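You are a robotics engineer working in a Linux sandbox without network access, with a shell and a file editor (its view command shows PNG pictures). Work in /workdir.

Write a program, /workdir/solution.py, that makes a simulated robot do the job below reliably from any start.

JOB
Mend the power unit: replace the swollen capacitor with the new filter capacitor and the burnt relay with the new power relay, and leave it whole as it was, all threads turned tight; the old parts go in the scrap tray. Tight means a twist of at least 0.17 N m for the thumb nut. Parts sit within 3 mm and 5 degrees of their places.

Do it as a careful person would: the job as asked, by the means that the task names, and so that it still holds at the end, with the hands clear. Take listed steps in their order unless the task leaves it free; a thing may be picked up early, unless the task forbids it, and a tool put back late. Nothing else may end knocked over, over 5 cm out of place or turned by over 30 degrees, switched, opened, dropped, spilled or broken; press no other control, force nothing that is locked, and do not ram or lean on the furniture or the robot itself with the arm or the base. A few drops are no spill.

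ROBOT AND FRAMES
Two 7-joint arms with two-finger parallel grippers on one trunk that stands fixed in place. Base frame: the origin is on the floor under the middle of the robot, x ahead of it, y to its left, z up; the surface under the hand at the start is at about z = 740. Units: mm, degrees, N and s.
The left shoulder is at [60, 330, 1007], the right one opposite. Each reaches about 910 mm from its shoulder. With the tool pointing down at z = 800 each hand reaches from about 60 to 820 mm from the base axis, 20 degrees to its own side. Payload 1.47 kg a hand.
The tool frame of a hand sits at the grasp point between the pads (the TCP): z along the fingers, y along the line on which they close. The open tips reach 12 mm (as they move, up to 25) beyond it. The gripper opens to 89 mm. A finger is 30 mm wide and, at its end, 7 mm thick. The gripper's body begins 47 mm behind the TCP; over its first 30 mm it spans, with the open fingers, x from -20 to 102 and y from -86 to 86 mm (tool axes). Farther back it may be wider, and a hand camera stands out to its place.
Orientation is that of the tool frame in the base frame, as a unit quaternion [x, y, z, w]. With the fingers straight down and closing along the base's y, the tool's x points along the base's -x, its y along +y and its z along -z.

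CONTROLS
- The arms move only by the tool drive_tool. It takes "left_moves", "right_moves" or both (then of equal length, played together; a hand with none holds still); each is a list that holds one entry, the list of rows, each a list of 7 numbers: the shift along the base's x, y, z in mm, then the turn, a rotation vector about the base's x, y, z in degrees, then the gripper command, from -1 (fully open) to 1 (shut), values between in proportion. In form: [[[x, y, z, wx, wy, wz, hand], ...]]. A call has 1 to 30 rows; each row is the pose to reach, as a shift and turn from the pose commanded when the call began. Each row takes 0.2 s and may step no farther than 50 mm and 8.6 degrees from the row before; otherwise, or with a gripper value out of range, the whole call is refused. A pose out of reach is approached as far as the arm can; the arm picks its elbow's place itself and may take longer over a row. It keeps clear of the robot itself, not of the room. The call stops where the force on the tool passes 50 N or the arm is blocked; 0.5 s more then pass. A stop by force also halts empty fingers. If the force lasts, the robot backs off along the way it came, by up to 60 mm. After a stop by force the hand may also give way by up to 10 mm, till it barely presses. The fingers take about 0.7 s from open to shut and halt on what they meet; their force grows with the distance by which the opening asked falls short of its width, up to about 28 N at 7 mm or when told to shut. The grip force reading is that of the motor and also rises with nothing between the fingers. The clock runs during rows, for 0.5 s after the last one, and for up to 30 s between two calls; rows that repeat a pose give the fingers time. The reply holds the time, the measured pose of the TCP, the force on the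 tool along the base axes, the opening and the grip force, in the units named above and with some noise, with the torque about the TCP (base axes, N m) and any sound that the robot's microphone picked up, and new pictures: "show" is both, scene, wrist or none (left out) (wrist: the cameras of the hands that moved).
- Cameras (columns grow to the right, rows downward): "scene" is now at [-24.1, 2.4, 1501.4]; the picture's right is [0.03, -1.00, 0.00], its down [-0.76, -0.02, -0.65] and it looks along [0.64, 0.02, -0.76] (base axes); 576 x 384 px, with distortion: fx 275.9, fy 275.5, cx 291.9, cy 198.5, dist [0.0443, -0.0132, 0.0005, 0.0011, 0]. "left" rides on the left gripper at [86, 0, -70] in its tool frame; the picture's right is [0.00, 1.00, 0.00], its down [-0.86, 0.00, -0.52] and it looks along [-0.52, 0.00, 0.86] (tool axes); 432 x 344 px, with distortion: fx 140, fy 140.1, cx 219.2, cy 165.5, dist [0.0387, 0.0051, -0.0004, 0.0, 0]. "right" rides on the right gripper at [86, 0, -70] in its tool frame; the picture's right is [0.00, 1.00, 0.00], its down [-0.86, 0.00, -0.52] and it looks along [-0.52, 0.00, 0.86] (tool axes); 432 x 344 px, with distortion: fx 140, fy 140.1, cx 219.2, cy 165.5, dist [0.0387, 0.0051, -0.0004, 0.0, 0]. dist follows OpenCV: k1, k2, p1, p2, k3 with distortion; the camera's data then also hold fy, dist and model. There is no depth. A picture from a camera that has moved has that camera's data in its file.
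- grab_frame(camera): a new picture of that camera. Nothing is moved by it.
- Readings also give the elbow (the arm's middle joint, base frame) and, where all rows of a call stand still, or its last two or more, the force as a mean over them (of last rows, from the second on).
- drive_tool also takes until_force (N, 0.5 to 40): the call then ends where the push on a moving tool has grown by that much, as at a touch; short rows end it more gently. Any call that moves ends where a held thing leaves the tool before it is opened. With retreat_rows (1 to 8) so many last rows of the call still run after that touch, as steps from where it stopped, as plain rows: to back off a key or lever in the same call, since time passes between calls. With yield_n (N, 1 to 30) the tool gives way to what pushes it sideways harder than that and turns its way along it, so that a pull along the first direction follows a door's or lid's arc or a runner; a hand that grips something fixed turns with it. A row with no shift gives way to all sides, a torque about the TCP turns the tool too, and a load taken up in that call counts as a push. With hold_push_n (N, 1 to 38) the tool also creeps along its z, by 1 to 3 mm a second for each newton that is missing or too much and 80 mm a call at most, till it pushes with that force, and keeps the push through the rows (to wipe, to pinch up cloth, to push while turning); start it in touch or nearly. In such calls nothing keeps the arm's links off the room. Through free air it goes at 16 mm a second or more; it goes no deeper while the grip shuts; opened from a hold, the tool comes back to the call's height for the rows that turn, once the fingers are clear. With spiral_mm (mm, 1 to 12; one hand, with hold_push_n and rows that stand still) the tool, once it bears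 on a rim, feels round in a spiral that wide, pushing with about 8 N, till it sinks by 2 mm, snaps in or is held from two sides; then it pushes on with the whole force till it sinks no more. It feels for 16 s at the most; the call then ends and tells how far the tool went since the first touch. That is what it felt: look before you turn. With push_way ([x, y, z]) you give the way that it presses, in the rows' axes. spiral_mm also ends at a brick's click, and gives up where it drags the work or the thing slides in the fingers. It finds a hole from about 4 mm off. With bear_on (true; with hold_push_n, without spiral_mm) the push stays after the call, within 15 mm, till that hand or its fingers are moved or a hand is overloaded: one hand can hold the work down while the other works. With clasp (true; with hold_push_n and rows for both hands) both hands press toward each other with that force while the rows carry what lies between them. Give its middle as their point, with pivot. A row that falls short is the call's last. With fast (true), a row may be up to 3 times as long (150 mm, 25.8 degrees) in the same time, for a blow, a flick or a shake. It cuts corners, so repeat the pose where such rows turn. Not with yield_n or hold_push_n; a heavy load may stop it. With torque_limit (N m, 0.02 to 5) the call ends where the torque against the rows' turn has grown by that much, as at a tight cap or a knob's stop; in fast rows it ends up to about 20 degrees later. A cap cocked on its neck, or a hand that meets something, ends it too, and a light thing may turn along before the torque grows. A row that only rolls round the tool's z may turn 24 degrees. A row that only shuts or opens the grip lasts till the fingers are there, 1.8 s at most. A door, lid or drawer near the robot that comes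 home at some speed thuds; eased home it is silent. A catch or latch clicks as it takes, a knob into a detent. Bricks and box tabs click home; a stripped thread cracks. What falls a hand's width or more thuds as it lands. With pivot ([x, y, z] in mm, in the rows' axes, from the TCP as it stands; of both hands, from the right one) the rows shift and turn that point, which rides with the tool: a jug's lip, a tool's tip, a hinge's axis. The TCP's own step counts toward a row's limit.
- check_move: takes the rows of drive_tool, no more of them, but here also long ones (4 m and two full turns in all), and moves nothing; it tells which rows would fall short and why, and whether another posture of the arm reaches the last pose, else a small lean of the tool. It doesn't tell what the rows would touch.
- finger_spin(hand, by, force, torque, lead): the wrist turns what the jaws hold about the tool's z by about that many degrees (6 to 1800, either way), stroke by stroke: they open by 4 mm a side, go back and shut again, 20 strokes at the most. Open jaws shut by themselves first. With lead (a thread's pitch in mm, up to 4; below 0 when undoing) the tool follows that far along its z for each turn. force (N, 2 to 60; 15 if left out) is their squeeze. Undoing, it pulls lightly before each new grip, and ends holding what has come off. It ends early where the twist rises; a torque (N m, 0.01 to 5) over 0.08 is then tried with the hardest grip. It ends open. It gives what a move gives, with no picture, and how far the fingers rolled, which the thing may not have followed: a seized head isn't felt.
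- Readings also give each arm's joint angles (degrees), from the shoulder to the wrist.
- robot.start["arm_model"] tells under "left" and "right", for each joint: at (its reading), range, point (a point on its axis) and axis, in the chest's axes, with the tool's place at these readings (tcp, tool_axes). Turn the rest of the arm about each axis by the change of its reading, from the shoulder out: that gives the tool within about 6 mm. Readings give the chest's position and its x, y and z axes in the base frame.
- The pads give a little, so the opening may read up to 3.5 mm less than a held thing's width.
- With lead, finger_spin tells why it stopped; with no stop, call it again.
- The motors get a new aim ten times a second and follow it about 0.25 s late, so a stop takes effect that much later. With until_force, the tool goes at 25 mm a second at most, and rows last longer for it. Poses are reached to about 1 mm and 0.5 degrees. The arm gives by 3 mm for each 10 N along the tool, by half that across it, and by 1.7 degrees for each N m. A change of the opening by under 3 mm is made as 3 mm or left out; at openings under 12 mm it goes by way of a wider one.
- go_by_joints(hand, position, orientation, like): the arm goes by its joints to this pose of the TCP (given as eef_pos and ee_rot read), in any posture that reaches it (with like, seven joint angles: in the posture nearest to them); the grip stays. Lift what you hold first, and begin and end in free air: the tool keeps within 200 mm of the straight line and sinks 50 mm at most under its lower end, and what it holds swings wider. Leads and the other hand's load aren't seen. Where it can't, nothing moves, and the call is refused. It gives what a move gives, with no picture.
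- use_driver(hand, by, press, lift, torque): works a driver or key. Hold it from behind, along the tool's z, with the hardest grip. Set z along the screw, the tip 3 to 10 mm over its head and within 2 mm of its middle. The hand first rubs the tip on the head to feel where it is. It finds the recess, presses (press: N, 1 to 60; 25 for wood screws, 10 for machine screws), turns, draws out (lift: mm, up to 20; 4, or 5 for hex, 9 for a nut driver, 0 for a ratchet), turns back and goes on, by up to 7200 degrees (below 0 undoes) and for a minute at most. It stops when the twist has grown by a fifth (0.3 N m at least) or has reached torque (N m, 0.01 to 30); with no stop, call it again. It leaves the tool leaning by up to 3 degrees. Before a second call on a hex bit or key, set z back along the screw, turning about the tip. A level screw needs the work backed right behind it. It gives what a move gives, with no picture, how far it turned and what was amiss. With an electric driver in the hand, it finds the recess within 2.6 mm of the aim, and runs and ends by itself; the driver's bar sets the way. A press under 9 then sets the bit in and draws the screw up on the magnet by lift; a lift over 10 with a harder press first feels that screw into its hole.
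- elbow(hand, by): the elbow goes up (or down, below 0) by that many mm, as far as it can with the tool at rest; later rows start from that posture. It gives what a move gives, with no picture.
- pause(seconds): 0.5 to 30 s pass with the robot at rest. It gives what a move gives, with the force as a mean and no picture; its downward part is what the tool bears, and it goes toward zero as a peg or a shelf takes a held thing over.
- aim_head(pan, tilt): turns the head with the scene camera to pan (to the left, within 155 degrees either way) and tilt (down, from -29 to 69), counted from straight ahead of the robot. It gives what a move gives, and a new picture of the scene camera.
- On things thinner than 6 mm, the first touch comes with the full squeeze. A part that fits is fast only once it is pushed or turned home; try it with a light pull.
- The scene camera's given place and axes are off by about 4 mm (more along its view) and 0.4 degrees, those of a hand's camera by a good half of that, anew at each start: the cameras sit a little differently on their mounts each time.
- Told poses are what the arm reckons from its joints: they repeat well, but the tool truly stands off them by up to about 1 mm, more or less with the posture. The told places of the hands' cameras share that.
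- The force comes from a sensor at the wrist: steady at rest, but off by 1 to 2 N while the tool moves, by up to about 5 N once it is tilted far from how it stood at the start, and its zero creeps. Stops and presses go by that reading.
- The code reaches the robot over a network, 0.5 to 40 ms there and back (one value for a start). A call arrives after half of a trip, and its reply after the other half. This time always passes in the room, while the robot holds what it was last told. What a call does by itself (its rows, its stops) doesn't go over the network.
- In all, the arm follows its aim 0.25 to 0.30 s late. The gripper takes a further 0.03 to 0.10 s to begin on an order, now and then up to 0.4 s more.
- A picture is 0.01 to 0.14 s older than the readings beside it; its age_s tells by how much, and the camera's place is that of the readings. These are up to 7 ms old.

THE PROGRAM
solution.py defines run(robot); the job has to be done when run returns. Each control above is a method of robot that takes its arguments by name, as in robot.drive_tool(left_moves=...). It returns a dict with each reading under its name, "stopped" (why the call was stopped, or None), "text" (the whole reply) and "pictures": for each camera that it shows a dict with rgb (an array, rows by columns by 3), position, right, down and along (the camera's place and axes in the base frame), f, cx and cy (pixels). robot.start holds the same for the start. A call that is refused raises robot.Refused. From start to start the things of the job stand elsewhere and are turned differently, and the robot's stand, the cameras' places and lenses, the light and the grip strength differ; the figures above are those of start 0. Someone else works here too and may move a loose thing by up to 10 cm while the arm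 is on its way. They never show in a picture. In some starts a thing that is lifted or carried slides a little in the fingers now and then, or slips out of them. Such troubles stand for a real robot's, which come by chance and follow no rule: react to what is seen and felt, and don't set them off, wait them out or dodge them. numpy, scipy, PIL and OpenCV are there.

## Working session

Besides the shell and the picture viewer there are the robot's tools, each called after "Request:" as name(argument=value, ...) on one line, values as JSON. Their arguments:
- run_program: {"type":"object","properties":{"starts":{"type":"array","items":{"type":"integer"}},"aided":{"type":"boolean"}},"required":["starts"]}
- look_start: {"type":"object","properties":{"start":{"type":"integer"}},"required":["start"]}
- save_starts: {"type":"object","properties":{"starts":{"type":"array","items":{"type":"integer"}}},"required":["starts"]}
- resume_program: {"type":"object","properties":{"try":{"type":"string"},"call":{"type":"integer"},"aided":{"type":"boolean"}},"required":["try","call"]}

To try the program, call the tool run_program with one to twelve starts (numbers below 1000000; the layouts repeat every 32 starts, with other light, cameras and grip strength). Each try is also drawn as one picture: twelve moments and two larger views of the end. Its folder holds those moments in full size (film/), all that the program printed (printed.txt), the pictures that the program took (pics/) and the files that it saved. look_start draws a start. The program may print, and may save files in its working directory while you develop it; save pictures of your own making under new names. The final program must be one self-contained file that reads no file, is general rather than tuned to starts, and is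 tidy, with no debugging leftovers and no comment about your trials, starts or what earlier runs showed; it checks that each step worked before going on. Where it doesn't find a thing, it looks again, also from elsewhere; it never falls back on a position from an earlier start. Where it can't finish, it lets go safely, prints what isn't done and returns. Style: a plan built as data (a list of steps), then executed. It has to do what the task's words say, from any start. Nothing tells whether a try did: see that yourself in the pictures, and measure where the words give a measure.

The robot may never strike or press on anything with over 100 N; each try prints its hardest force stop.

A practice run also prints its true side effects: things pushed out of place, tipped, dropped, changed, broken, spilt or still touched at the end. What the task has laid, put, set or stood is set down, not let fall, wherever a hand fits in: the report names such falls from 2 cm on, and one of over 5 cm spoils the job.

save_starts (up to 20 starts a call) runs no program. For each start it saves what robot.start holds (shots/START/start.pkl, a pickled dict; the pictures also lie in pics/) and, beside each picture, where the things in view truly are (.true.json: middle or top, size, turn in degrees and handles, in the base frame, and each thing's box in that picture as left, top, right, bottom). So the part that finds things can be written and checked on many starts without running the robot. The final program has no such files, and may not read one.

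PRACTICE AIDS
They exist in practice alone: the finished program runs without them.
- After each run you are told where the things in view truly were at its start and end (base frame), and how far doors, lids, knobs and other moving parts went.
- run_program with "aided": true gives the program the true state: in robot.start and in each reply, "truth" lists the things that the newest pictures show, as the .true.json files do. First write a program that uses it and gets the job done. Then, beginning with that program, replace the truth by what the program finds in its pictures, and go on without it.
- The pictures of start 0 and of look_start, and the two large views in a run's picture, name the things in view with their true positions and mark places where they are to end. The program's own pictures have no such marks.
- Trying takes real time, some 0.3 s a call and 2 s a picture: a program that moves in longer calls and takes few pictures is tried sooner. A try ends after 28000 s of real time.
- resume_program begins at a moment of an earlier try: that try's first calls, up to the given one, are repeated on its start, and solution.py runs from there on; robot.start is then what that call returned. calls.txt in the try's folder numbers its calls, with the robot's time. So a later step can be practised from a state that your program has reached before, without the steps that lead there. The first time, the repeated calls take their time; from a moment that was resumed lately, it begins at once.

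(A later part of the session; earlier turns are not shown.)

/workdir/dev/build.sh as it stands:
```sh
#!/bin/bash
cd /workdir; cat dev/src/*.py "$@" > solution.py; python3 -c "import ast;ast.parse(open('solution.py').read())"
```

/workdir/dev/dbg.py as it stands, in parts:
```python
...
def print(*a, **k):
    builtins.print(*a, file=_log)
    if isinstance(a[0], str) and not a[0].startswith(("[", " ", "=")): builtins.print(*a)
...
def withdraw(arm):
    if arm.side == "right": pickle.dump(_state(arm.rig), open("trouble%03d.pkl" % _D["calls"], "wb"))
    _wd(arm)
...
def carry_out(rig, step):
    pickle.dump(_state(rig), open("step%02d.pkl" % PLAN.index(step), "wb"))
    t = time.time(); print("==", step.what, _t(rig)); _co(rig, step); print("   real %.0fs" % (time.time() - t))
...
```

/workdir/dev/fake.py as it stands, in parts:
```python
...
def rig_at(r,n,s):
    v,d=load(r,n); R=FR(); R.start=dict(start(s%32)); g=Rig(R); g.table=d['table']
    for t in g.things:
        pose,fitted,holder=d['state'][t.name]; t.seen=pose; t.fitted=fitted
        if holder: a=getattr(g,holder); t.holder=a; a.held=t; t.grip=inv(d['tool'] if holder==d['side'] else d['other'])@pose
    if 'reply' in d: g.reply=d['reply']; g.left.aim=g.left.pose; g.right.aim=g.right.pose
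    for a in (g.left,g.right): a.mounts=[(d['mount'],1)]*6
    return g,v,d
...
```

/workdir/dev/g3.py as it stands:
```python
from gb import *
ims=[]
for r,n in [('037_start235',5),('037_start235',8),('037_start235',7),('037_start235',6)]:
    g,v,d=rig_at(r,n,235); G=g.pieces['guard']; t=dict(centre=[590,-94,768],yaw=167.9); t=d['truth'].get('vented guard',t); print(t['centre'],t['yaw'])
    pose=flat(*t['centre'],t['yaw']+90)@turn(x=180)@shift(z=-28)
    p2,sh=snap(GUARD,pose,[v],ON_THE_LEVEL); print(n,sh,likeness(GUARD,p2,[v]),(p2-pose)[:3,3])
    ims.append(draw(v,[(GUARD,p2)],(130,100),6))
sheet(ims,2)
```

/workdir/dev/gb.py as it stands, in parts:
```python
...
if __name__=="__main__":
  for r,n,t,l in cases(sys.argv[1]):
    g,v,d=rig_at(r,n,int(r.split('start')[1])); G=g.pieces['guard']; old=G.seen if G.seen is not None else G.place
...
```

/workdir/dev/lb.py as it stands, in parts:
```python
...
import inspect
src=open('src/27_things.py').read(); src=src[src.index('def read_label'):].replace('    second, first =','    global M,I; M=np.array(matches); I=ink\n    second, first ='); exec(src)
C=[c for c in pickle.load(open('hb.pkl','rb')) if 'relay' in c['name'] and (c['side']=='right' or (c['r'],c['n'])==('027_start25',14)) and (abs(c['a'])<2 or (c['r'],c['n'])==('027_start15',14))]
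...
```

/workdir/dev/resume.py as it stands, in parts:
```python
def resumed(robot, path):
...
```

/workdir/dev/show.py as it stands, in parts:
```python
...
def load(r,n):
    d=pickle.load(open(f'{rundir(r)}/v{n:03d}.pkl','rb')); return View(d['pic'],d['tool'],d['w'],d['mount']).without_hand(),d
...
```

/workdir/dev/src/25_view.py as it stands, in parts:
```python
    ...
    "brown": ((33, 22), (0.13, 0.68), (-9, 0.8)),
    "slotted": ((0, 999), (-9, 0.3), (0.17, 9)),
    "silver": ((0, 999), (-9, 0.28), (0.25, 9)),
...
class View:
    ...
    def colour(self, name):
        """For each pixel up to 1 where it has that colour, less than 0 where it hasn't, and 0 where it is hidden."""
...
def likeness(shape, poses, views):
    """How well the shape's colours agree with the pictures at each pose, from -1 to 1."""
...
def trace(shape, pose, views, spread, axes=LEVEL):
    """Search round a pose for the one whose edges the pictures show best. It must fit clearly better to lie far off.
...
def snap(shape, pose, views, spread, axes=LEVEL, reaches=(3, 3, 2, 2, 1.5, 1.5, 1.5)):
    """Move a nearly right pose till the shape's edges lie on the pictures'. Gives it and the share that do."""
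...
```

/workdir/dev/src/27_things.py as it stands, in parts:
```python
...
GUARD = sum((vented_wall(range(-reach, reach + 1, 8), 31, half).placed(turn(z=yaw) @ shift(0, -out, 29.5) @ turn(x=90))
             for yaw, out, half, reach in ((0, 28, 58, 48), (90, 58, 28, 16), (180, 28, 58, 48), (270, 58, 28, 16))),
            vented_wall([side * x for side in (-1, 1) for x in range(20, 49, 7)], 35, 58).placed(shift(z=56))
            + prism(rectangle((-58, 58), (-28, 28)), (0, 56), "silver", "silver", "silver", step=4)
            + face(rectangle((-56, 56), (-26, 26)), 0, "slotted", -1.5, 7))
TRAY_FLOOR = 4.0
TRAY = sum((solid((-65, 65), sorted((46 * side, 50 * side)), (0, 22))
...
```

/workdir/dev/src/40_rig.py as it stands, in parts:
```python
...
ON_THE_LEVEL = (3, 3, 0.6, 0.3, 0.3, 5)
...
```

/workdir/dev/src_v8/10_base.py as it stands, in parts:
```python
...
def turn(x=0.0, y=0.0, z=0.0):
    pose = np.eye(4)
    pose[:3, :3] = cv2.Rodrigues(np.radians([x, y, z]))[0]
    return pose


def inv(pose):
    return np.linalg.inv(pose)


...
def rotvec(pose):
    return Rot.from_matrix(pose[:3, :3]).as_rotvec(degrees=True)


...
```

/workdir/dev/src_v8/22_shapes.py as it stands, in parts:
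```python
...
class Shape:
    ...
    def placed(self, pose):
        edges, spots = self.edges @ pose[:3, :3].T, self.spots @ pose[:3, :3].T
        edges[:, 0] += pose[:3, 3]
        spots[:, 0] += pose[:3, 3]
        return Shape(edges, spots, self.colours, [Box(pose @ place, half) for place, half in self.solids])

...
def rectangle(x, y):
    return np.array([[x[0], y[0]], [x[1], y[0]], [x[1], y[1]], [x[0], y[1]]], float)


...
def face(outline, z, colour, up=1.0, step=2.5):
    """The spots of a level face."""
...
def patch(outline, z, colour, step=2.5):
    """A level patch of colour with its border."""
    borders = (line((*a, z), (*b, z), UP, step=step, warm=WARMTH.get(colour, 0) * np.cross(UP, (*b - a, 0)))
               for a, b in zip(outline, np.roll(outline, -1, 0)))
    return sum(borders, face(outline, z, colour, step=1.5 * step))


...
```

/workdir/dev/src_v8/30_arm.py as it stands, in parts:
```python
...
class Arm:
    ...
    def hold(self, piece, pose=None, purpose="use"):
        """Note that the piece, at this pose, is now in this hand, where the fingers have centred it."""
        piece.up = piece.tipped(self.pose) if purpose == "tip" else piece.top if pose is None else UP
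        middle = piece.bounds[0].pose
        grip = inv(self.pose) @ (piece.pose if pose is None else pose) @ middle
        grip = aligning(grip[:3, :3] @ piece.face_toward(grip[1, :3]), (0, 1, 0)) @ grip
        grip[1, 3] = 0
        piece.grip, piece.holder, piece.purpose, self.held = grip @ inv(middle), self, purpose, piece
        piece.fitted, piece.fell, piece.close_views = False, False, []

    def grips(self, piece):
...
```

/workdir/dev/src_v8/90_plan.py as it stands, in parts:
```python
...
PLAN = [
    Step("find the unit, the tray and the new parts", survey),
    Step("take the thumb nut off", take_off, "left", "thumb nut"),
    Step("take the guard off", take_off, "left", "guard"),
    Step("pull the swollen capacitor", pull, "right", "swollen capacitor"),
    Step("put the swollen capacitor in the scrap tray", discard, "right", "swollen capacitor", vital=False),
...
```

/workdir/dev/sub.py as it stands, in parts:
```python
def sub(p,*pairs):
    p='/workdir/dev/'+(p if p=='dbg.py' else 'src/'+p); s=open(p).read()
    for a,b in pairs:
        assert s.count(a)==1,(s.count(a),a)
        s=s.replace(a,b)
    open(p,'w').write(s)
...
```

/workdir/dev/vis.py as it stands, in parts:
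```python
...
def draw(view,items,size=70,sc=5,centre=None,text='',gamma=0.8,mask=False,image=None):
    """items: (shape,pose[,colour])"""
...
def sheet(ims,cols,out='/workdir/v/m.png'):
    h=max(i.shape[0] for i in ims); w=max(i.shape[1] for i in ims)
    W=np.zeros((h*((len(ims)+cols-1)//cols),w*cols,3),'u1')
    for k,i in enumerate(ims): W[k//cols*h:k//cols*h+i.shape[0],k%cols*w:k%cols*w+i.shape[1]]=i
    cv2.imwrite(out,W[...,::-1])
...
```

View /workdir/v/m.png

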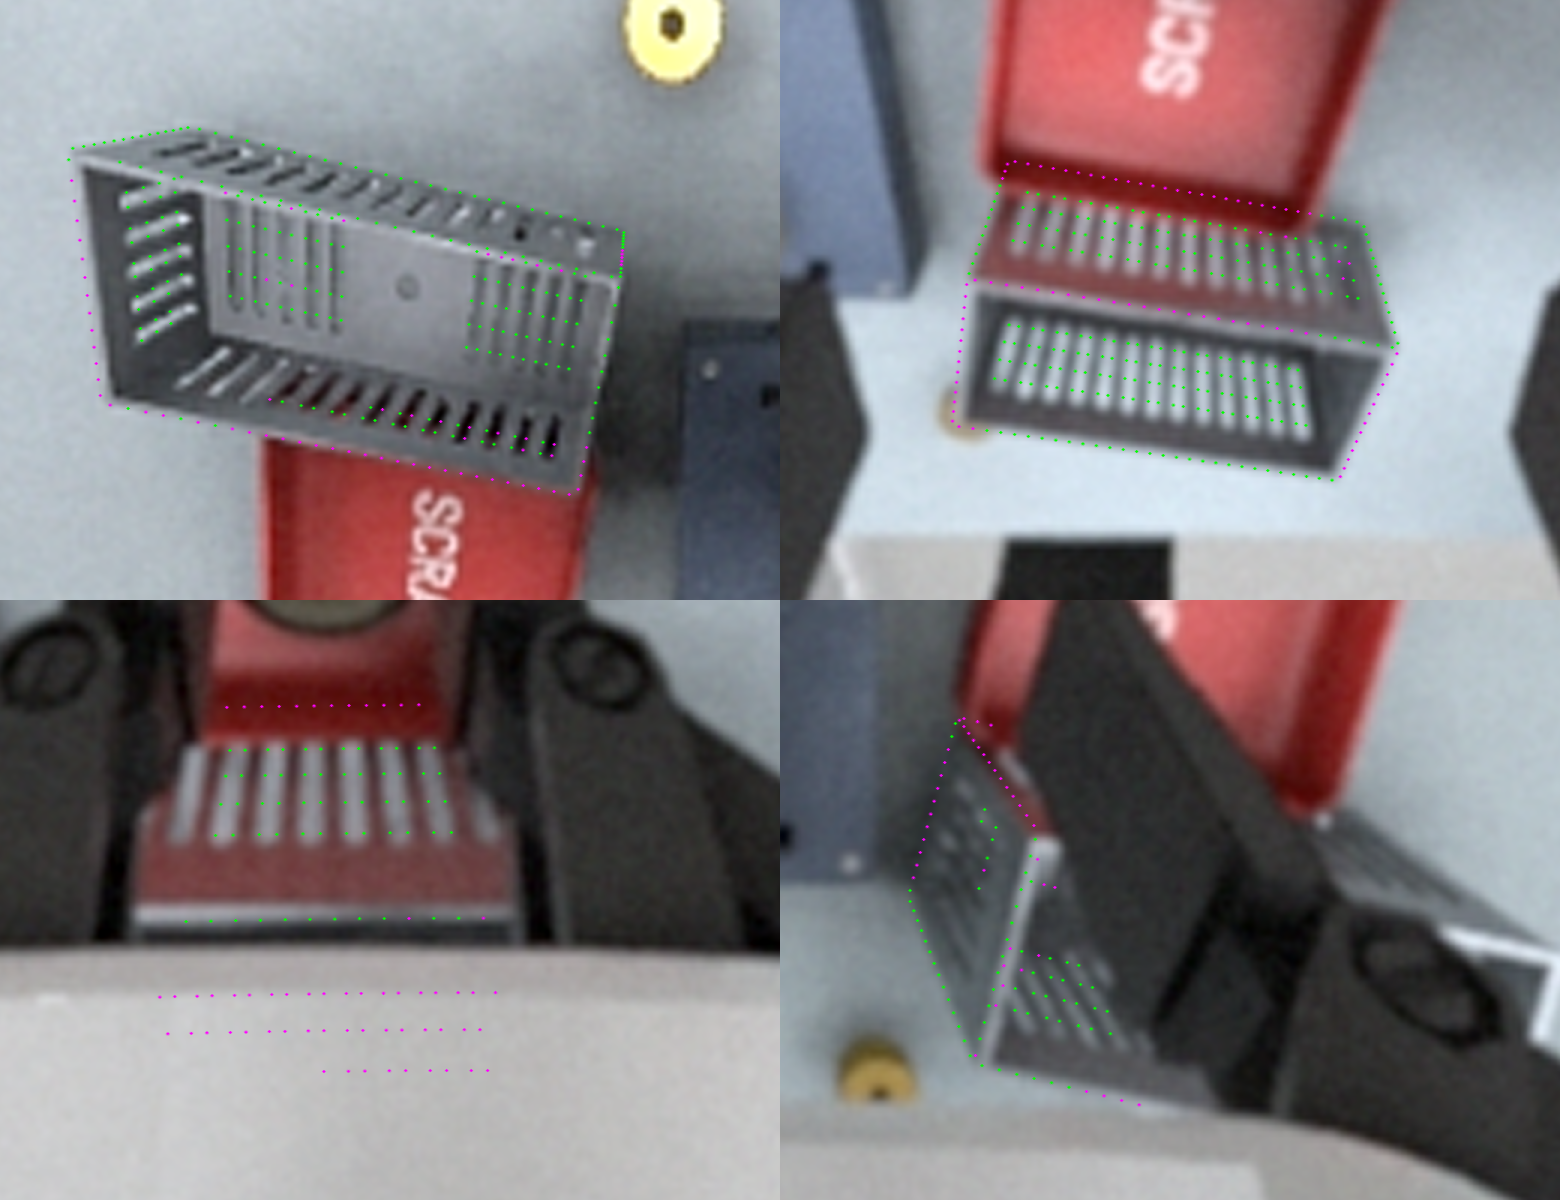

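```bash
cd /workdir/dev; cat > e.py <<'E'
from sub import *
sub('27_things.py',('''            + face(rectangle((-56, 56), (-26, 26)), 0, "slotted", -1.5, 7))
''','''            + patch(rectangle((-56, 56), (-26, 26)), 0, "slotted", 4).placed(turn(x=180)))
'''))
sub('25_view.py',('(0.17, 9))','(0.13, 9))'))
E
PYTHONPATH=. python3 e.py; python3 g3.py;  (python3 gb.py '037_start2[23]*' 1 > /tmp/a.txt &  python3 gb.py '037_start2[45]*' 1 > /tmp/b.txt; wait); cat /tmp/a.txt /tmp/b.txt | cut -c1-150
```

```text
[590.0, -94.0, 768.0] 168.0
5 0.6890756935472151 [0.23] [-1.59 -0.41  0.21]
[590.0, -94.0, 768.0] 168.0
8 0.7011448804323517 [0.4] [-0.29  0.1  -0.42]
[590.0, -94.0, 768.0] 168.0
7 0.424487359808299 [0.08] [ 0.72 -0.52 -0.05]
[590.0, -94.0, 768.0] 168.0
6 0.5504567807349633 [0.02] [ 0.1   0.3  -0.05]
037 227 11 d100 tilt 0 (array([-1. ,  0. , -0.3]), 'yaw 0.0', 'tilt 0') {'up': 1.11, 'dn': 0.42, 'side': 0.82, 'end': 0.58} 4s
037 227 12 d253 tilt 0 False {'dn': 0.08, 'side': 0.21, 'end': 0.21, 'up': 0.2} 4s
037 227 21 d 98 tilt 0 (array([-0.9, -0.4, -0.5]), 'yaw -0.0', 'tilt 0') {'up': 1.1, 'dn': 0.33, 'side': 0.58, 'end': 0.49} 4s
037 227 22 d250 tilt 0 False {'up': 0.18, 'dn': 0.26, 'side': 0.3, 'end': 0.25} 4s
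037 227 23 d251 tilt 0 (array([-2.4,  1.5, -0.3]), 'yaw 2.1', 'tilt 0') {'up': 0.81, 'dn': 0.7, 'side': 0.62, 'end': 0.45} 6s
037 227 25 d250 tilt 0 False {'up': 0.29, 'dn': 0.24, 'side': 0.29, 'end': 0.15} 5s
037 227 27 d214 tilt 0 (array([-1. , -0.2, -0.1]), 'yaw -0.1', 'tilt 0') {'up': 1.34, 'dn': 0.64, 'side': 0.93, 'end': 0.28} 5s
037 227 28 d172 tilt 0 (array([-0.7, -0.3,  0.1]), 'yaw 0.1', 'tilt 0') {'up': 1.38, 'dn': 0.58, 'side': 0.95, 'end': 0.36} 5s
037 229 11 d209 tilt 0 (array([ 1.8,  0.7, -0.4]), 'yaw -0.0', 'tilt 0') {'up': 0.93, 'dn': 0.8, 'side': 0.69, 'end': 0.52} 7s
037 229 12 d159 tilt 0 (array([-0.3,  0.4,  1. ]), 'yaw 0.2', 'tilt 0') {'up': 1.42, 'dn': 0.5, 'side': 0.89, 'end': 0.42} 5s
037 229 21 d207 tilt 0 (array([ 2.1, -0.5,  0.1]), 'yaw 0.2', 'tilt 0') {'up': 0.93, 'dn': 0.76, 'side': 0.71, 'end': 0.36} 7s
037 229 22 d157 tilt 0 (array([-0.5,  0.6,  1. ]), 'yaw 0.2', 'tilt 0') {'up': 1.44, 'dn': 0.52, 'side': 0.87, 'end': 0.55} 4s
037 229 24 d214 tilt 0 (array([1.9, 0.9, 0.2]), 'yaw 0.0', 'tilt 0') {'up': 1.29, 'dn': 0.6, 'side': 0.92, 'end': 0.27} 5s
037 229 25 d174 tilt 0 (array([1.5, 0.2, 0.5]), 'yaw 0.0', 'tilt 0') {'up': 1.37, 'dn': 0.52, 'side': 0.88, 'end': 0.36} 5s
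037 235 5 d223 tilt 180 (array([-1.7, -0.4,  0.4]), 'yaw -0.5', 'tilt 180') {'up': 0.8, 'dn': 0.91, 'side': 0.77, 'end': 0.63} 7s
037 237 8 d153 tilt 0 (array([ 0.1,  0.8, -1. ]), 'yaw 0.6', 'tilt 0') {'up': 1.38, 'dn': 0.75, 'side': 0.89, 'end': 0.41} 5s
037 237 9 d193 tilt 0 (array([ 0.5,  1. , -0.5]), 'yaw 0.7', 'tilt 0') {'up': 1.28, 'dn': 0.61, 'side': 0.89, 'end': 0.32} 5s
037 237 20 d144 tilt 0 (array([ 0.2,  0.8, -1.1]), 'yaw 0.5', 'tilt 0') {'up': 1.42, 'dn': 0.73, 'side': 0.88, 'end': 0.47} 5s
037 237 21 d194 tilt 0 (array([ 0.4,  0.7, -0.9]), 'yaw 0.5', 'tilt 0') {'up': 1.29, 'dn': 0.62, 'side': 0.87, 'end': 0.31} 4s
037 237 28 d208 tilt 0 (array([ 0.3,  0.2, -0.1]), 'yaw 0.2', 'tilt 0') {'up': 1.26, 'dn': 0.5, 'side': 0.85, 'end': 0.32} 3s
037 237 29 d166 tilt 0 (array([ 0.4,  0.3, -0.4]), 'yaw 0.2', 'tilt 0') {'up': 1.29, 'dn': 0.48, 'side': 0.86, 'end': 0.27} 4s
037 242 34 d214 tilt 0 (array([-0.5,  0.1, -0.3]), 'yaw 0.0', 'tilt 0') {'up': 1.39, 'dn': 0.55, 'side': 0.91, 'end': 0.25} 5s
037 242 35 d171 tilt 0 (array([-0.6,  0.3, -0.3]), 'yaw 0.2', 'tilt 0') {'up': 1.41, 'dn': 0.51, 'side': 0.93, 'end': 0.32} 4s
037 242 36 d237 tilt 0 (array([-1.1, -0.9, -0.1]), 'yaw 0.6', 'tilt 0') {'up': 1.4, 'dn': 0.6, 'side': 0.92, 'end': 0.32} 5s
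037 242 37 d214 tilt 0 (array([-0.8, -0.3, -0.2]), 'yaw 0.3', 'tilt 0') {'up': 1.4, 'dn': 0.57, 'side': 0.93, 'end': 0.28} 4s
037 242 38 d167 tilt 0 (array([-0.7, -0.5, -0.4]), 'yaw 0.4', 'tilt 0') {'up': 1.41, 'dn': 0.44, 'side': 0.9, 'end': 0.26} 3s
037 245 26 d274 tilt 0 (array([1. , 0.6, 0.1]), 'yaw -0.5', 'tilt 0') {'up': 1.25, 'dn': 1.17, 'side': 1.11, 'end': 0.62} 8s
037 245 29 d212 tilt 0 (array([0.3, 0.3, 0.6]), 'yaw 0.0', 'tilt 0') {'up': 1.33, 'dn': 0.47, 'side': 0.87, 'end': 0.47} 4s
037 245 30 d170 tilt 0 (array([0.4, 0.1, 0.6]), 'yaw 0.0', 'tilt 0') {'up': 1.27, 'dn': 0.44, 'side': 0.79, 'end': 0.34} 4s
037 246 27 d213 tilt 0 (array([ 0.4,  0.5, -0.1]), 'yaw -0.3', 'tilt 0') {'up': 1.45, 'dn': 0.54, 'side': 1.01, 'end': 0.58} 5s
037 246 28 d171 tilt 0 (array([ 0.2,  0.3, -0.6]), 'yaw -0.2', 'tilt 0') {'up': 1.31, 'dn': 0.57, 'side': 0.89, 'end': 0.29} 4s
037 253 25 d202 tilt 0 (array([ 1. , -0.6, -0.1]), 'yaw 0.3', 'tilt 0') {'up': 1.4, 'dn': 0.69, 'side': 0.98, 'end': 0.29} 5s
037 253 40 d236 tilt 0 (array([ 0.2, -0.6,  0.1]), 'yaw 0.3', 'tilt 0') {'up': 1.33, 'dn': 0.62, 'side': 1.0, 'end': 0.39} 6s
037 253 41 d168 tilt 0 (array([ 0.3, -0.6, -0.2]), 'yaw 0.5', 'tilt 0') {'up': 1.39, 'dn': 0.55, 'side': 0.95, 'end': 0.35} 5s
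```

```bash
cd /workdir/dev; cat resume.py x4.py; cat lg.sh; cat ../runs/037_start235/calls.txt | head -3
```

```text
def resumed(robot, path):
    st = pickle.load(open("/workdir/runs/" + path, "rb"))
    if "full" in st: st = st["full"]
    _D.update(start=st["start"], calls=st["calls"], n=st["n"])
    class Stub: start = st["start"]
    g = Rig(Stub); g.robot, g.reply = robot, st["reply"]
    g.table = st['table']; g.scrap = st['scrap']; g.taken = [Box(*b) for b in st['taken']]
    for t in g.things:
        t.seen, t.fitted, h, t.grip = st['things'][t.name]
        t.__dict__.update(st.get("more", {}).get(t.name, dict(purpose="use")))
        if h: t.holder = getattr(g, h); t.holder.held = t
    for a in (g.left, g.right): a.aim, a.command, a.mounts = st['arms'][a.side]
    for raw in st["overview"] or []:
        v = View(*raw).without_hand(); v.raw = raw; g.overview.append(v)
    return g
def truth(rig, name, what=""):
    t = [t for t in rig.reply.get("truth", []) if t["name"] == name]
    print("   T", _t(rig), what, t and (t[0]["centre"], t[0]["yaw"], t[0]["tilt"]), "L", rig.left.force, rig.left.width, "R", rig.right.force, rig.right.width)
def go_on(robot, path, first, last=None):
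    g = resumed(robot, path)
    global Rig
    PLAN_ALL = list(PLAN)
    for step in PLAN_ALL[first:last]:
        try: carry_out(g, step)
        except Failed as trouble:
            print(f"Can't {step.what}: {trouble}."); break
def roll_of(rig, part, what=""):
    t = [t for t in rig.reply.get("truth", []) if t["name"] == part.name]
    if not t: return print("   no truth", what)
    t = t[0]; P = part.pose; rs = np.arange(-40, 40, .2); h = np.array([heading(-(P @ turn(z=r))[:3, 1]) for r in rs]); k = np.abs(wrap(h - t["yaw"])).argmin()
    print("   R", _t(rig), what, "roll %.1f" % rs[k], "tilt %.1f/%d" % (np.degrees(np.arccos(np.clip(P[2, 2], -1, 1))), t["tilt"]), (t["centre"] - carry(P, (0, 0, (part.length - part.pins) / 2))) @ P[:3, :3], "g", P[2, :3], "w", part.holder.width)

def pick(robot, path):
    rig = resumed(robot, path); rig.reply = robot.start
    for a in (rig.left, rig.right): a.aim = a.pose
    return rig
def nuty(rig, what=""):
    rep = rig.robot.grab_frame(camera="left"); T = {t["name"]: t for t in rep["truth"]}
    print("   N", what, [(T[k]["centre"], T[k]["yaw"], T[k]["tilt"]) for k in ("thumb nut", "power unit") if k in T])
def rd(arm, what): print("  ", what, "z %.1f w %.1f" % (arm.pose[2, 3], arm.width), "F", arm.force, "T", 1000 * arm.torque, "xy", arm.pose[:2, 3], "rot", rotvec(arm.pose @ inv(FINGERS_DOWN)))
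def yawn(rig):
    rep = rig.robot.grab_frame(camera="left"); T = {t["name"]: t for t in rep["truth"]}
    return int(T["thumb nut"]["yaw"])
def _run(robot):
    rig = pick(robot, "033_start123/v039.pkl"); arm = rig.left; nut = rig.pieces["thumb nut"]; nut.holder = arm.held = None; nut.fitted = True
    arm.command = 1 - 2 * arm.width / OPEN; nuty(rig); arm.rest(); rd(arm, "open")
    tighten(arm, nut); nuty(rig); start = arm.aim
    for k in range(8):
        arm.go(start @ turn(z=4 * k)); print("  ", bears_twist(arm, nut)); nuty(rig)
#!/bin/bash
# usage: lg.sh RUN [extra grep -v pattern]
for r in /workdir/runs/$1*; do echo "#### $r"; grep -v "mount\| push \|real \|${2:-zzzz}" $r/log.txt | sed 's/filter capacitor/cap/; s/power //; s/the commanded pose.*one//; s/ (tilt \([0-9]*\))/ t\1/; s/  */ /g' | cut -c1-190; done
1 1.7 s drive_tool
2 4.1 s go_by_joints
3 6.5 s go_by_joints
```

```bash
cd /workdir/dev; cat > x5.py <<'E'

def _run(robot):
    rig = resumed(robot, "037_start235/trouble062.pkl")
    for arm in (rig.right, rig.left): withdraw(arm)
    for k in (2, 9):
        try: carry_out(rig, PLAN[k])
        except Failed as t: print("Can't", t); break
E
./build.sh dev/dbg.py dev/resume.py dev/x5.py
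```

```text
(no output)
```

Request:
resume_program(try="037_start235", call=62, aided=true)

```text
start 235: the program ran to its end; ended at 479 s after 177 calls; force stops 0; side effects: none; picture: runs/038_start235/film.png
truly, at the start (base frame, mm): vented guard middle [665.0, 32.0, 795.0], turned -90.0 degrees; filter capacitor middle [484.0, 244.0, 755.0], turned 177.0 degrees; power relay middle [721.0, 230.0, 753.0], turned 51.0 degrees; thumb nut middle [665.0, 32.0, 829.0], turned -90.0 degrees; burnt relay middle [634.0, 32.0, 788.0], turned -90.0 degrees; psu scrap top [684.0, -99.0, 744.0], turned -12.0 degrees; spares holder middle [579.0, 257.0, 747.0], turned -84.0 degrees; power unit middle [665.0, 80.0, 785.0], turned -90.0 degrees
truly, at the end (base frame, mm): vented guard middle [529.0, 137.0, 798.0], turned -30.0 degrees; filter capacitor middle [484.0, 244.0, 755.0], turned 177.0 degrees; power relay middle [721.0, 230.0, 753.0], turned 51.0 degrees; thumb nut middle [527.0, -20.0, 746.0], turned -134.0 degrees; swollen capacitor middle [696.0, 32.0, 791.0], turned -90.0 degrees; burnt relay middle [634.0, 32.0, 788.0], turned -90.0 degrees; psu scrap top [687.0, -100.0, 744.0], turned -12.0 degrees; spares holder middle [579.0, 257.0, 747.0], turned -84.0 degrees; power unit middle [665.0, 80.0, 785.0], turned -90.0 degrees; scrap tray middle [687.0, -100.0, 751.0], turned -12.0 degrees; microfibre cloth middle [623.0, -512.0, 853.0], its own corners [[530.0, -415.0, 853.0], [524.0, -600.0, 853.0], [710.0, -607.0, 853.0], [716.0, -422.0, 853.0]], 100% lying open
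put the guard back: the guard isn't where it was
put the guard back: the guard isn't where it was
put the guard back: the guard isn't where it was
put the guard back: the guard isn't where it was
put the guard back: the left hand missed the guard
put the guard back: the guard isn't where it was
Can't 6 attempts went wrong
```

```bash
cd /workdir; dev/lg.sh 038
```

```text
#### /workdir/runs/038_start235
== take the guard off [65 165s]
[69 168s] v5 spot guard at [588.4 -94.3 768.3] yaw -12.5 tilt 180 ERR [-1.6 -0.3 0.3] yaw 179.5 t180 [0.92, 0.92, 0.92] 7.1s
== put the guard back [69 168s]
[72 177s] v6 spot guard at [588.8 -94.3 768.4] yaw -12.2 tilt 180 ERR [-1.2 -0.3 0.4] yaw 179.8 t180 [0.79, 0.79, 0.79] 7.2s
 traced at [588.7 -94.2 768.3] yaw -12.2 tilt 180 ERR [-1.3 -0.2 0.3] yaw 179.8 t180
[77 189s] v7 spot guard at [589.2 -94.8 768.4] yaw -12.4 tilt 180 ERR [-0.8 -0.8 0.4] yaw 179.6 t180 [1.17, 1.16, 1.16] 7.7s
 traced at [589.1 -94.6 768.3] yaw -12.3 tilt 180 ERR [-0.9 -0.6 0.3] yaw 179.7 t180
[81 203s] shut left 56.0 grip 27.5 [-0. 0.2 0.2]
 pick left ('tip', array([-23.7, -29.7, 75.1]))
 carried in 2 calls: least x over edge 85, top 113
 feel set_down short 16.3
[92 225s] v8 spot guard none [0.74, 0.72, 0.56] 3.1s
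put the guard back: the guard isn't where it was
[97 234s] v9 spot guard none [0.63, 0.62, 0.61] 3.1s
[100 241s] v10 spot guard none [0.55, 0.55, 0.54] 2.7s
[103 246s] v11 spot guard none [0.45, 0.45, 0.44] 3.0s
[111 256s] v13 spot guard none [0.55, 0.55, 0.52] 5.5s
[117 271s] v14 spot guard at [550. 140.2 767.8] yaw 80.9 tilt 0 ERR [ 20. 2.2 -30.2] yaw 110.9 t90 [0.77, 0.76, 0.75] 2.5s
[120 276s] v15 spot guard none [0.46, 0.46, 0.45] 2.6s
put the guard back: the guard isn't where it was
[125 282s] v16 spot guard none [0.54, 0.54, 0.52] 2.0s
[128 289s] v17 spot guard at [516. 145.4 768.2] yaw 62.0 tilt 0 ERR [-14. 7.4 -29.8] yaw 92.0 t90 [0.79, 0.79, 0.79] 2.6s
[131 293s] v18 spot guard none [0.68, 0.68, 0.68] 4.2s
put the guard back: the guard isn't where it was
[136 303s] v19 spot guard none [0.61, 0.61, 0.61] 2.7s
[139 309s] v20 spot guard none [0.71, 0.7, 0.7] 2.8s
[142 315s] v21 spot guard none [0.47, 0.47, 0.47] 3.1s
[151 328s] v23 spot guard none [0.52, 0.51, 0.51] 4.8s
[158 343s] v24 spot guard none [0.67, 0.67, 0.67] 2.3s
[166 358s] v25 spot guard none [0.51, 0.51, 0.5] 2.9s
[175 370s] v26 spot guard none [0.65, 0.64, 0.64] 3.1s
[185 387s] v27 spot guard none [0.22, 0.22, 0.21] 1.7s
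[191 399s] v28 spot guard at [763.7 77.8 768.1] yaw 6.2 tilt 0 ERR [233.7 -60.2 -29.9] yaw 36.2 t90 [0.83, 0.83, 0.82] 2.4s
[199 413s] v29 spot guard none [0.21, 0.16, 0.09] 1.1s
put the guard back: the guard isn't where it was
[204 418s] v30 spot guard none [] 0.2s
[207 423s] v31 spot guard at [526.2 149.5 767.7] yaw 46.5 tilt 0 ERR [ -3.8 11.5 -30.3] yaw 76.5 t90 [0.75, 0.75, 0.7] 3.2s
[210 429s] v32 spot guard at [521.6 144.8 768. ] yaw 57.2 tilt 0 ERR [ -8.4 6.8 -30. ] yaw 87.2 t90 [0.88, 0.88, 0.87] 3.8s
[214 435s] v33 spot guard at [505.1 151.8 768.5] yaw 60.1 tilt 0 ERR [-24.9 13.8 -29.5] yaw 90.1 t90 [0.94, 0.92, 0.86] 4.1s
[217 441s] v34 spot guard at [516.2 143.4 768.4] yaw 59.7 tilt 0 ERR [-13.8 5.4 -29.6] yaw 89.7 t90 [0.86, 0.86, 0.85] 3.8s
[220 447s] v35 spot guard at [507. 148. 768.6] yaw 58.0 tilt 0 ERR [-23. 10. -29.4] yaw 88.0 t90 [0.86, 0.86, 0.84] 3.5s
[223 452s] v36 spot guard at [516. 144.7 769.1] yaw 60.2 tilt 0 ERR [-14. 6.7 -28.9] yaw 90.2 t90 [0.92, 0.92, 0.91] 3.8s
[226 458s] v37 spot guard at [514.1 145.4 768.8] yaw 59.6 tilt 0 ERR [-15.9 7.4 -29.2] yaw 89.6 t90 [0.78, 0.76, 0.76] 3.8s
 feel pick_up short 20.0
[230 467s] shut left 67.2 grip 25.9 [-0.4 0.2 -0.6]
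put the guard back: the left hand missed the guard
[237 473s] v38 spot guard none [0.71, 0.68, 0.67] 3.7s
put the guard back: the guard isn't where it was
Can't 6 attempts went wrong
```

```bash
cd /workdir/dev; cat > g3.py <<'E'
from gb import *
ims=[]
P0=load('038_start235',8)[1]['state']['guard'][0]
for n in (8,9,10,11,14,19,20,33):
    g,v,d=rig_at('038_start235',n,235); pose=trace(GUARD,P0,[v],(3,3,1,1,1,3))
    p2,sh=snap(GUARD,pose,[v],ON_THE_LEVEL); print(n,'%.2f'%sh,likeness(GUARD,p2,[v]),(p2-P0)[:3,3],rotvec(p2@inv(P0)))
    ims.append(draw(v,[(GUARD,p2)],(130,130),3)); m=(v.colour('slotted')+.6)/1.6; ims.append(draw(v,[(GUARD,p2)],(130,130),3,image=np.dstack([m]*3)))
print(P0)
sheet(ims,4)
E
python3 g3.py
```

```text
8 0.39 [0.04] [ 1.53  2.2  -0.08] [ 0.05 -0.    0.16]
9 0.26 [0.03] [-0.67  3.26  0.05] [-0.01 -0.52  0.89]
10 0.37 [-0.05] [2.89 3.91 0.  ] [ 0.05 -0.06 -0.54]
11 0.43 [0.01] [ 1.55  5.34 -0.17] [ 0.01 -0.02  0.91]
14 0.43 [0.24] [-3.88  0.04 -0.12] [-0.05  0.04  3.06]
19 0.44 [0.11] [-1.14  0.75 -0.06] [-0.09 -0.16  0.11]
20 0.33 [0.15] [ 2.27  0.61 -0.15] [ 0.13  0.23 -2.05]
33 0.29 [0.14] [2.25 0.68 0.09] [-0.05 -0.04 -3.11]
[[ -0.07  -0.87  -0.49 539.  ]
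 [ -0.12   0.5   -0.86 153.45]
 [  0.99  -0.    -0.14 805.48]
 [  0.     0.     0.     1.  ]]
```

View /workdir/v/m.png

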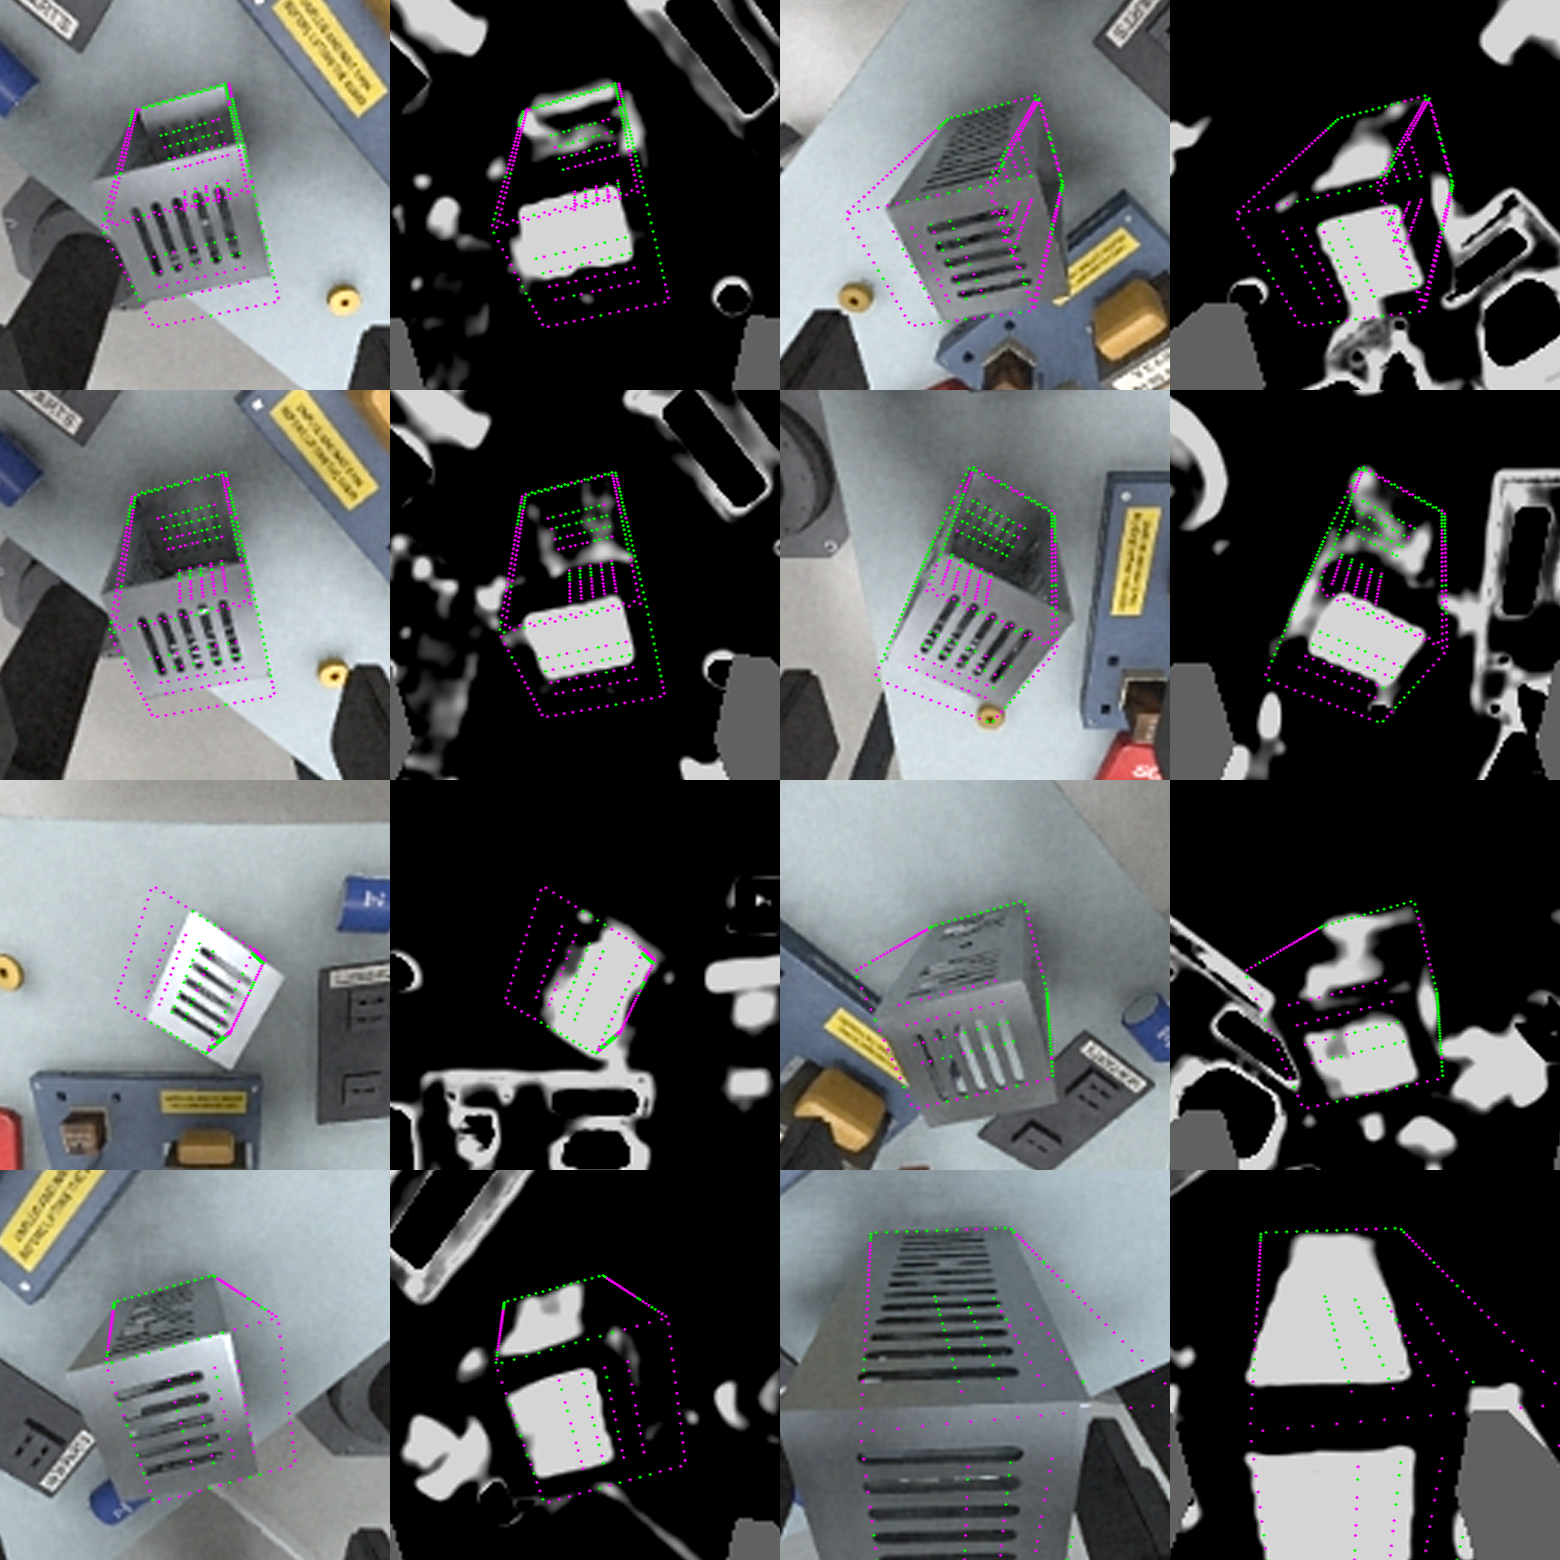

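```bash
cd /workdir/dev; cat > e.py <<'E'
from sub import *
sub('30_arm.py',('''        piece.fitted, piece.fell, piece.close_views = False, False, []
''','''        piece.fitted, piece.fell, piece.close_views = False, piece.fell and purpose != "use", []
'''))
E
PYTHONPATH=. python3 e.py; sed -i 's/for r,n,t,l in cases(sys.argv\[1\]):/for r,n,t,l in list(cases(sys.argv[1]))[eval("np.s_[%s]"%(sys.argv[3:] or [":"])[0])]:/' gb.py; (python3 gb.py '038*' 1 0::2 > /tmp/a.txt &  python3 gb.py '038*' 1 1::2 > /tmp/b.txt; wait); cat /tmp/a.txt /tmp/b.txt | cut -c1-150
```

```text
038 235 5 d222 tilt 180 (array([-1.6, -0.2,  0.5]), 'yaw -0.4', 'tilt 180') {'up': 0.82, 'dn': 0.92, 'side': 0.75, 'end': 0.62} 8s
038 235 7 d173 tilt 180 (array([-0.8, -0.8,  0.4]), 'yaw -0.4', 'tilt 180') {'up': 1.1, 'dn': 1.16, 'side': 0.9, 'end': 0.6} 10s
038 235 9 d212 tilt 90 (array([-0.6, -0.2,  0.3]), 'yaw 4.9', 'tilt 90') {'up': 0.54, 'dn': 0.45, 'side': 0.74, 'end': 1.2} 8s
038 235 11 d217 tilt 90 (array([-0.4,  0.1,  0.4]), 'yaw -47.7', 'tilt 90') {'up': 0.41, 'dn': 0.38, 'side': 0.5, 'end': 1.06} 9s
038 235 14 d281 tilt 90 (array([-1.3, -0.1, -0. ]), 'yaw 89.9', 'tilt 90') {'up': 0.76, 'dn': 0.56, 'side': 0.88, 'end': 1.57} 8s
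038 235 16 d199 tilt 90 False {'up': 0.41, 'dn': 0.31, 'side': 0.48, 'end': 0.48} 5s
038 235 18 d178 tilt 90 (array([-0.3, -1.2,  0.3]), 'yaw 65.7', 'tilt 90') {'up': 0.69, 'dn': 0.38, 'side': 0.69, 'end': 1.35} 7s
038 235 20 d201 tilt 90 (array([-0.3, -1.1,  0.8]), 'yaw 85.8', 'tilt 90') {'up': 0.68, 'dn': 0.42, 'side': 0.64, 'end': 1.32} 8s
038 235 22 d375 tilt 90 (array([ 61. , -44.7,  -2.3]), 'yaw 88.5', 'tilt 0') {'up': 0.87, 'dn': 0.65, 'side': 0.73, 'end': 0.81} 9s
038 235 26 d324 tilt 90 (array([-1. ,  0.6,  2.7]), 'yaw 28.7', 'tilt 90') {'up': 0.59, 'dn': 0.54, 'side': 0.73, 'end': 1.03} 10s
038 235 32 d180 tilt 90 (array([-0.5, -1.1,  0.2]), 'yaw 51.4', 'tilt 90') {'up': 0.88, 'dn': 0.36, 'side': 0.78, 'end': 1.26} 9s
038 235 34 d129 tilt 90 (array([-0.3, -0.9,  0.2]), 'yaw 68.3', 'tilt 90') {'up': 0.87, 'dn': 0.42, 'side': 0.68, 'end': 1.3} 8s
038 235 36 d131 tilt 90 (array([-0.2, -1.1,  0.2]), 'yaw 64.1', 'tilt 90') {'up': 0.87, 'dn': 0.47, 'side': 0.77, 'end': 1.32} 7s
038 235 38 d178 tilt 90 (array([ 0.3, -0.9,  0.4]), 'yaw 71.1', 'tilt 90') {'up': 0.67, 'dn': 0.39, 'side': 0.71, 'end': 1.35} 7s
038 235 6 d213 tilt 180 (array([-1.4, -0.2,  1.4]), 'yaw -0.2', 'tilt 180') {'up': 0.67, 'dn': 0.8, 'side': 0.62, 'end': 0.39} 8s
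038 235 8 d210 tilt 90 (array([-0.1, -0.9,  0.1]), 'yaw 78.6', 'tilt 90') {'up': 0.49, 'dn': 0.32, 'side': 0.43, 'end': 1.16} 8s
038 235 10 d218 tilt 90 (array([ 0.1, -0.4,  0.1]), 'yaw 52.1', 'tilt 90') {'up': 0.3, 'dn': 0.33, 'side': 0.4, 'end': 0.85} 7s
038 235 12 d376 tilt 90 (array([ 20.7, -21.8, -29.8]), 'yaw 82.3', 'tilt 90') {'up': 0.79, 'dn': 0.78, 'side': 0.96, 'end': 0.76} 9s
038 235 15 d176 tilt 90 (array([-0.7, -0.3,  0.8]), 'yaw 88.2', 'tilt 90') {'up': 0.42, 'dn': 0.4, 'side': 0.51, 'end': 1.0} 8s
038 235 17 d215 tilt 90 (array([-0.3, -1. ,  0.5]), 'yaw 77.3', 'tilt 90') {'up': 0.79, 'dn': 0.34, 'side': 0.77, 'end': 1.29} 6s
038 235 19 d212 tilt 90 (array([-1.1, -0.8,  0.3]), 'yaw 34.2', 'tilt 90') {'up': 0.62, 'dn': 0.46, 'side': 0.52, 'end': 1.19} 7s
038 235 21 d205 tilt 90 (array([-0.7, -1.3,  0.3]), 'yaw 2.3', 'tilt 90') {'up': 0.48, 'dn': 0.26, 'side': 0.41, 'end': 1.1} 6s
038 235 24 d280 tilt 90 (array([ 9.2, -6.4,  0.1]), 'yaw -21.7', 'tilt 90') {'up': 0.75, 'dn': 0.54, 'side': 0.88, 'end': 1.07} 8s
038 235 28 d389 tilt 90 (array([ 82.7, -10.8,  -1.9]), 'yaw -53.9', 'tilt 0') {'up': 0.97, 'dn': 0.74, 'side': 0.79, 'end': 0.79} 6s
038 235 33 d138 tilt 90 (array([-0.3, -0.8,  0.2]), 'yaw 64.8', 'tilt 90') {'up': 0.94, 'dn': 0.49, 'side': 0.75, 'end': 1.25} 8s
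038 235 35 d136 tilt 90 (array([-0.3, -0.8,  0.3]), 'yaw 61.5', 'tilt 90') {'up': 0.86, 'dn': 0.51, 'side': 0.68, 'end': 1.27} 8s
038 235 37 d136 tilt 90 (array([-0.3, -0.9,  0.4]), 'yaw 45.3', 'tilt 90') {'up': 0.77, 'dn': 0.48, 'side': 0.54, 'end': 1.26} 10s
```

```bash
cd /workdir/dev; ./build.sh dev/dbg.py dev/resume.py dev/x5.py
```

```text
(no output)
```

Request:
resume_program(try="037_start235", call=62, aided=true)

```text
start 235: the program ran to its end; ended at 577 s after 188 calls; force stops 0; side effects: none; picture: runs/039_start235/film.png
truly, at the start (base frame, mm): vented guard middle [665.0, 32.0, 795.0], turned -90.0 degrees; filter capacitor middle [484.0, 244.0, 755.0], turned 177.0 degrees; power relay middle [721.0, 230.0, 753.0], turned 51.0 degrees; thumb nut middle [665.0, 32.0, 829.0], turned -90.0 degrees; burnt relay middle [634.0, 32.0, 788.0], turned -90.0 degrees; psu scrap top [684.0, -99.0, 744.0], turned -12.0 degrees; spares holder middle [579.0, 257.0, 747.0], turned -84.0 degrees; power unit middle [665.0, 80.0, 785.0], turned -90.0 degrees
truly, at the end (base frame, mm): vented guard middle [665.0, 31.0, 795.0], turned -90.0 degrees; filter capacitor middle [484.0, 244.0, 755.0], turned 177.0 degrees; power relay middle [721.0, 230.0, 753.0], turned 51.0 degrees; thumb nut middle [527.0, -20.0, 746.0], turned -134.0 degrees; swollen capacitor middle [696.0, 32.0, 791.0], turned -90.0 degrees; burnt relay middle [634.0, 32.0, 788.0], turned -90.0 degrees; psu scrap top [685.0, -100.0, 744.0], turned -12.0 degrees; power unit middle [665.0, 80.0, 785.0], turned -90.0 degrees; scrap tray middle [685.0, -100.0, 751.0], turned -12.0 degrees; leaflet middle [924.0, -44.0, 873.0], turned -79.0 degrees; spares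 holder middle [579.0, 257.0, 747.0], turned -84.0 degrees; microfibre cloth middle [623.0, -512.0, 853.0], its own corners [[530.0, -415.0, 853.0], [524.0, -600.0, 853.0], [710.0, -607.0, 853.0], [716.0, -422.0, 853.0]], 100% lying open
put the guard back: the guard can't be made out well enough
```

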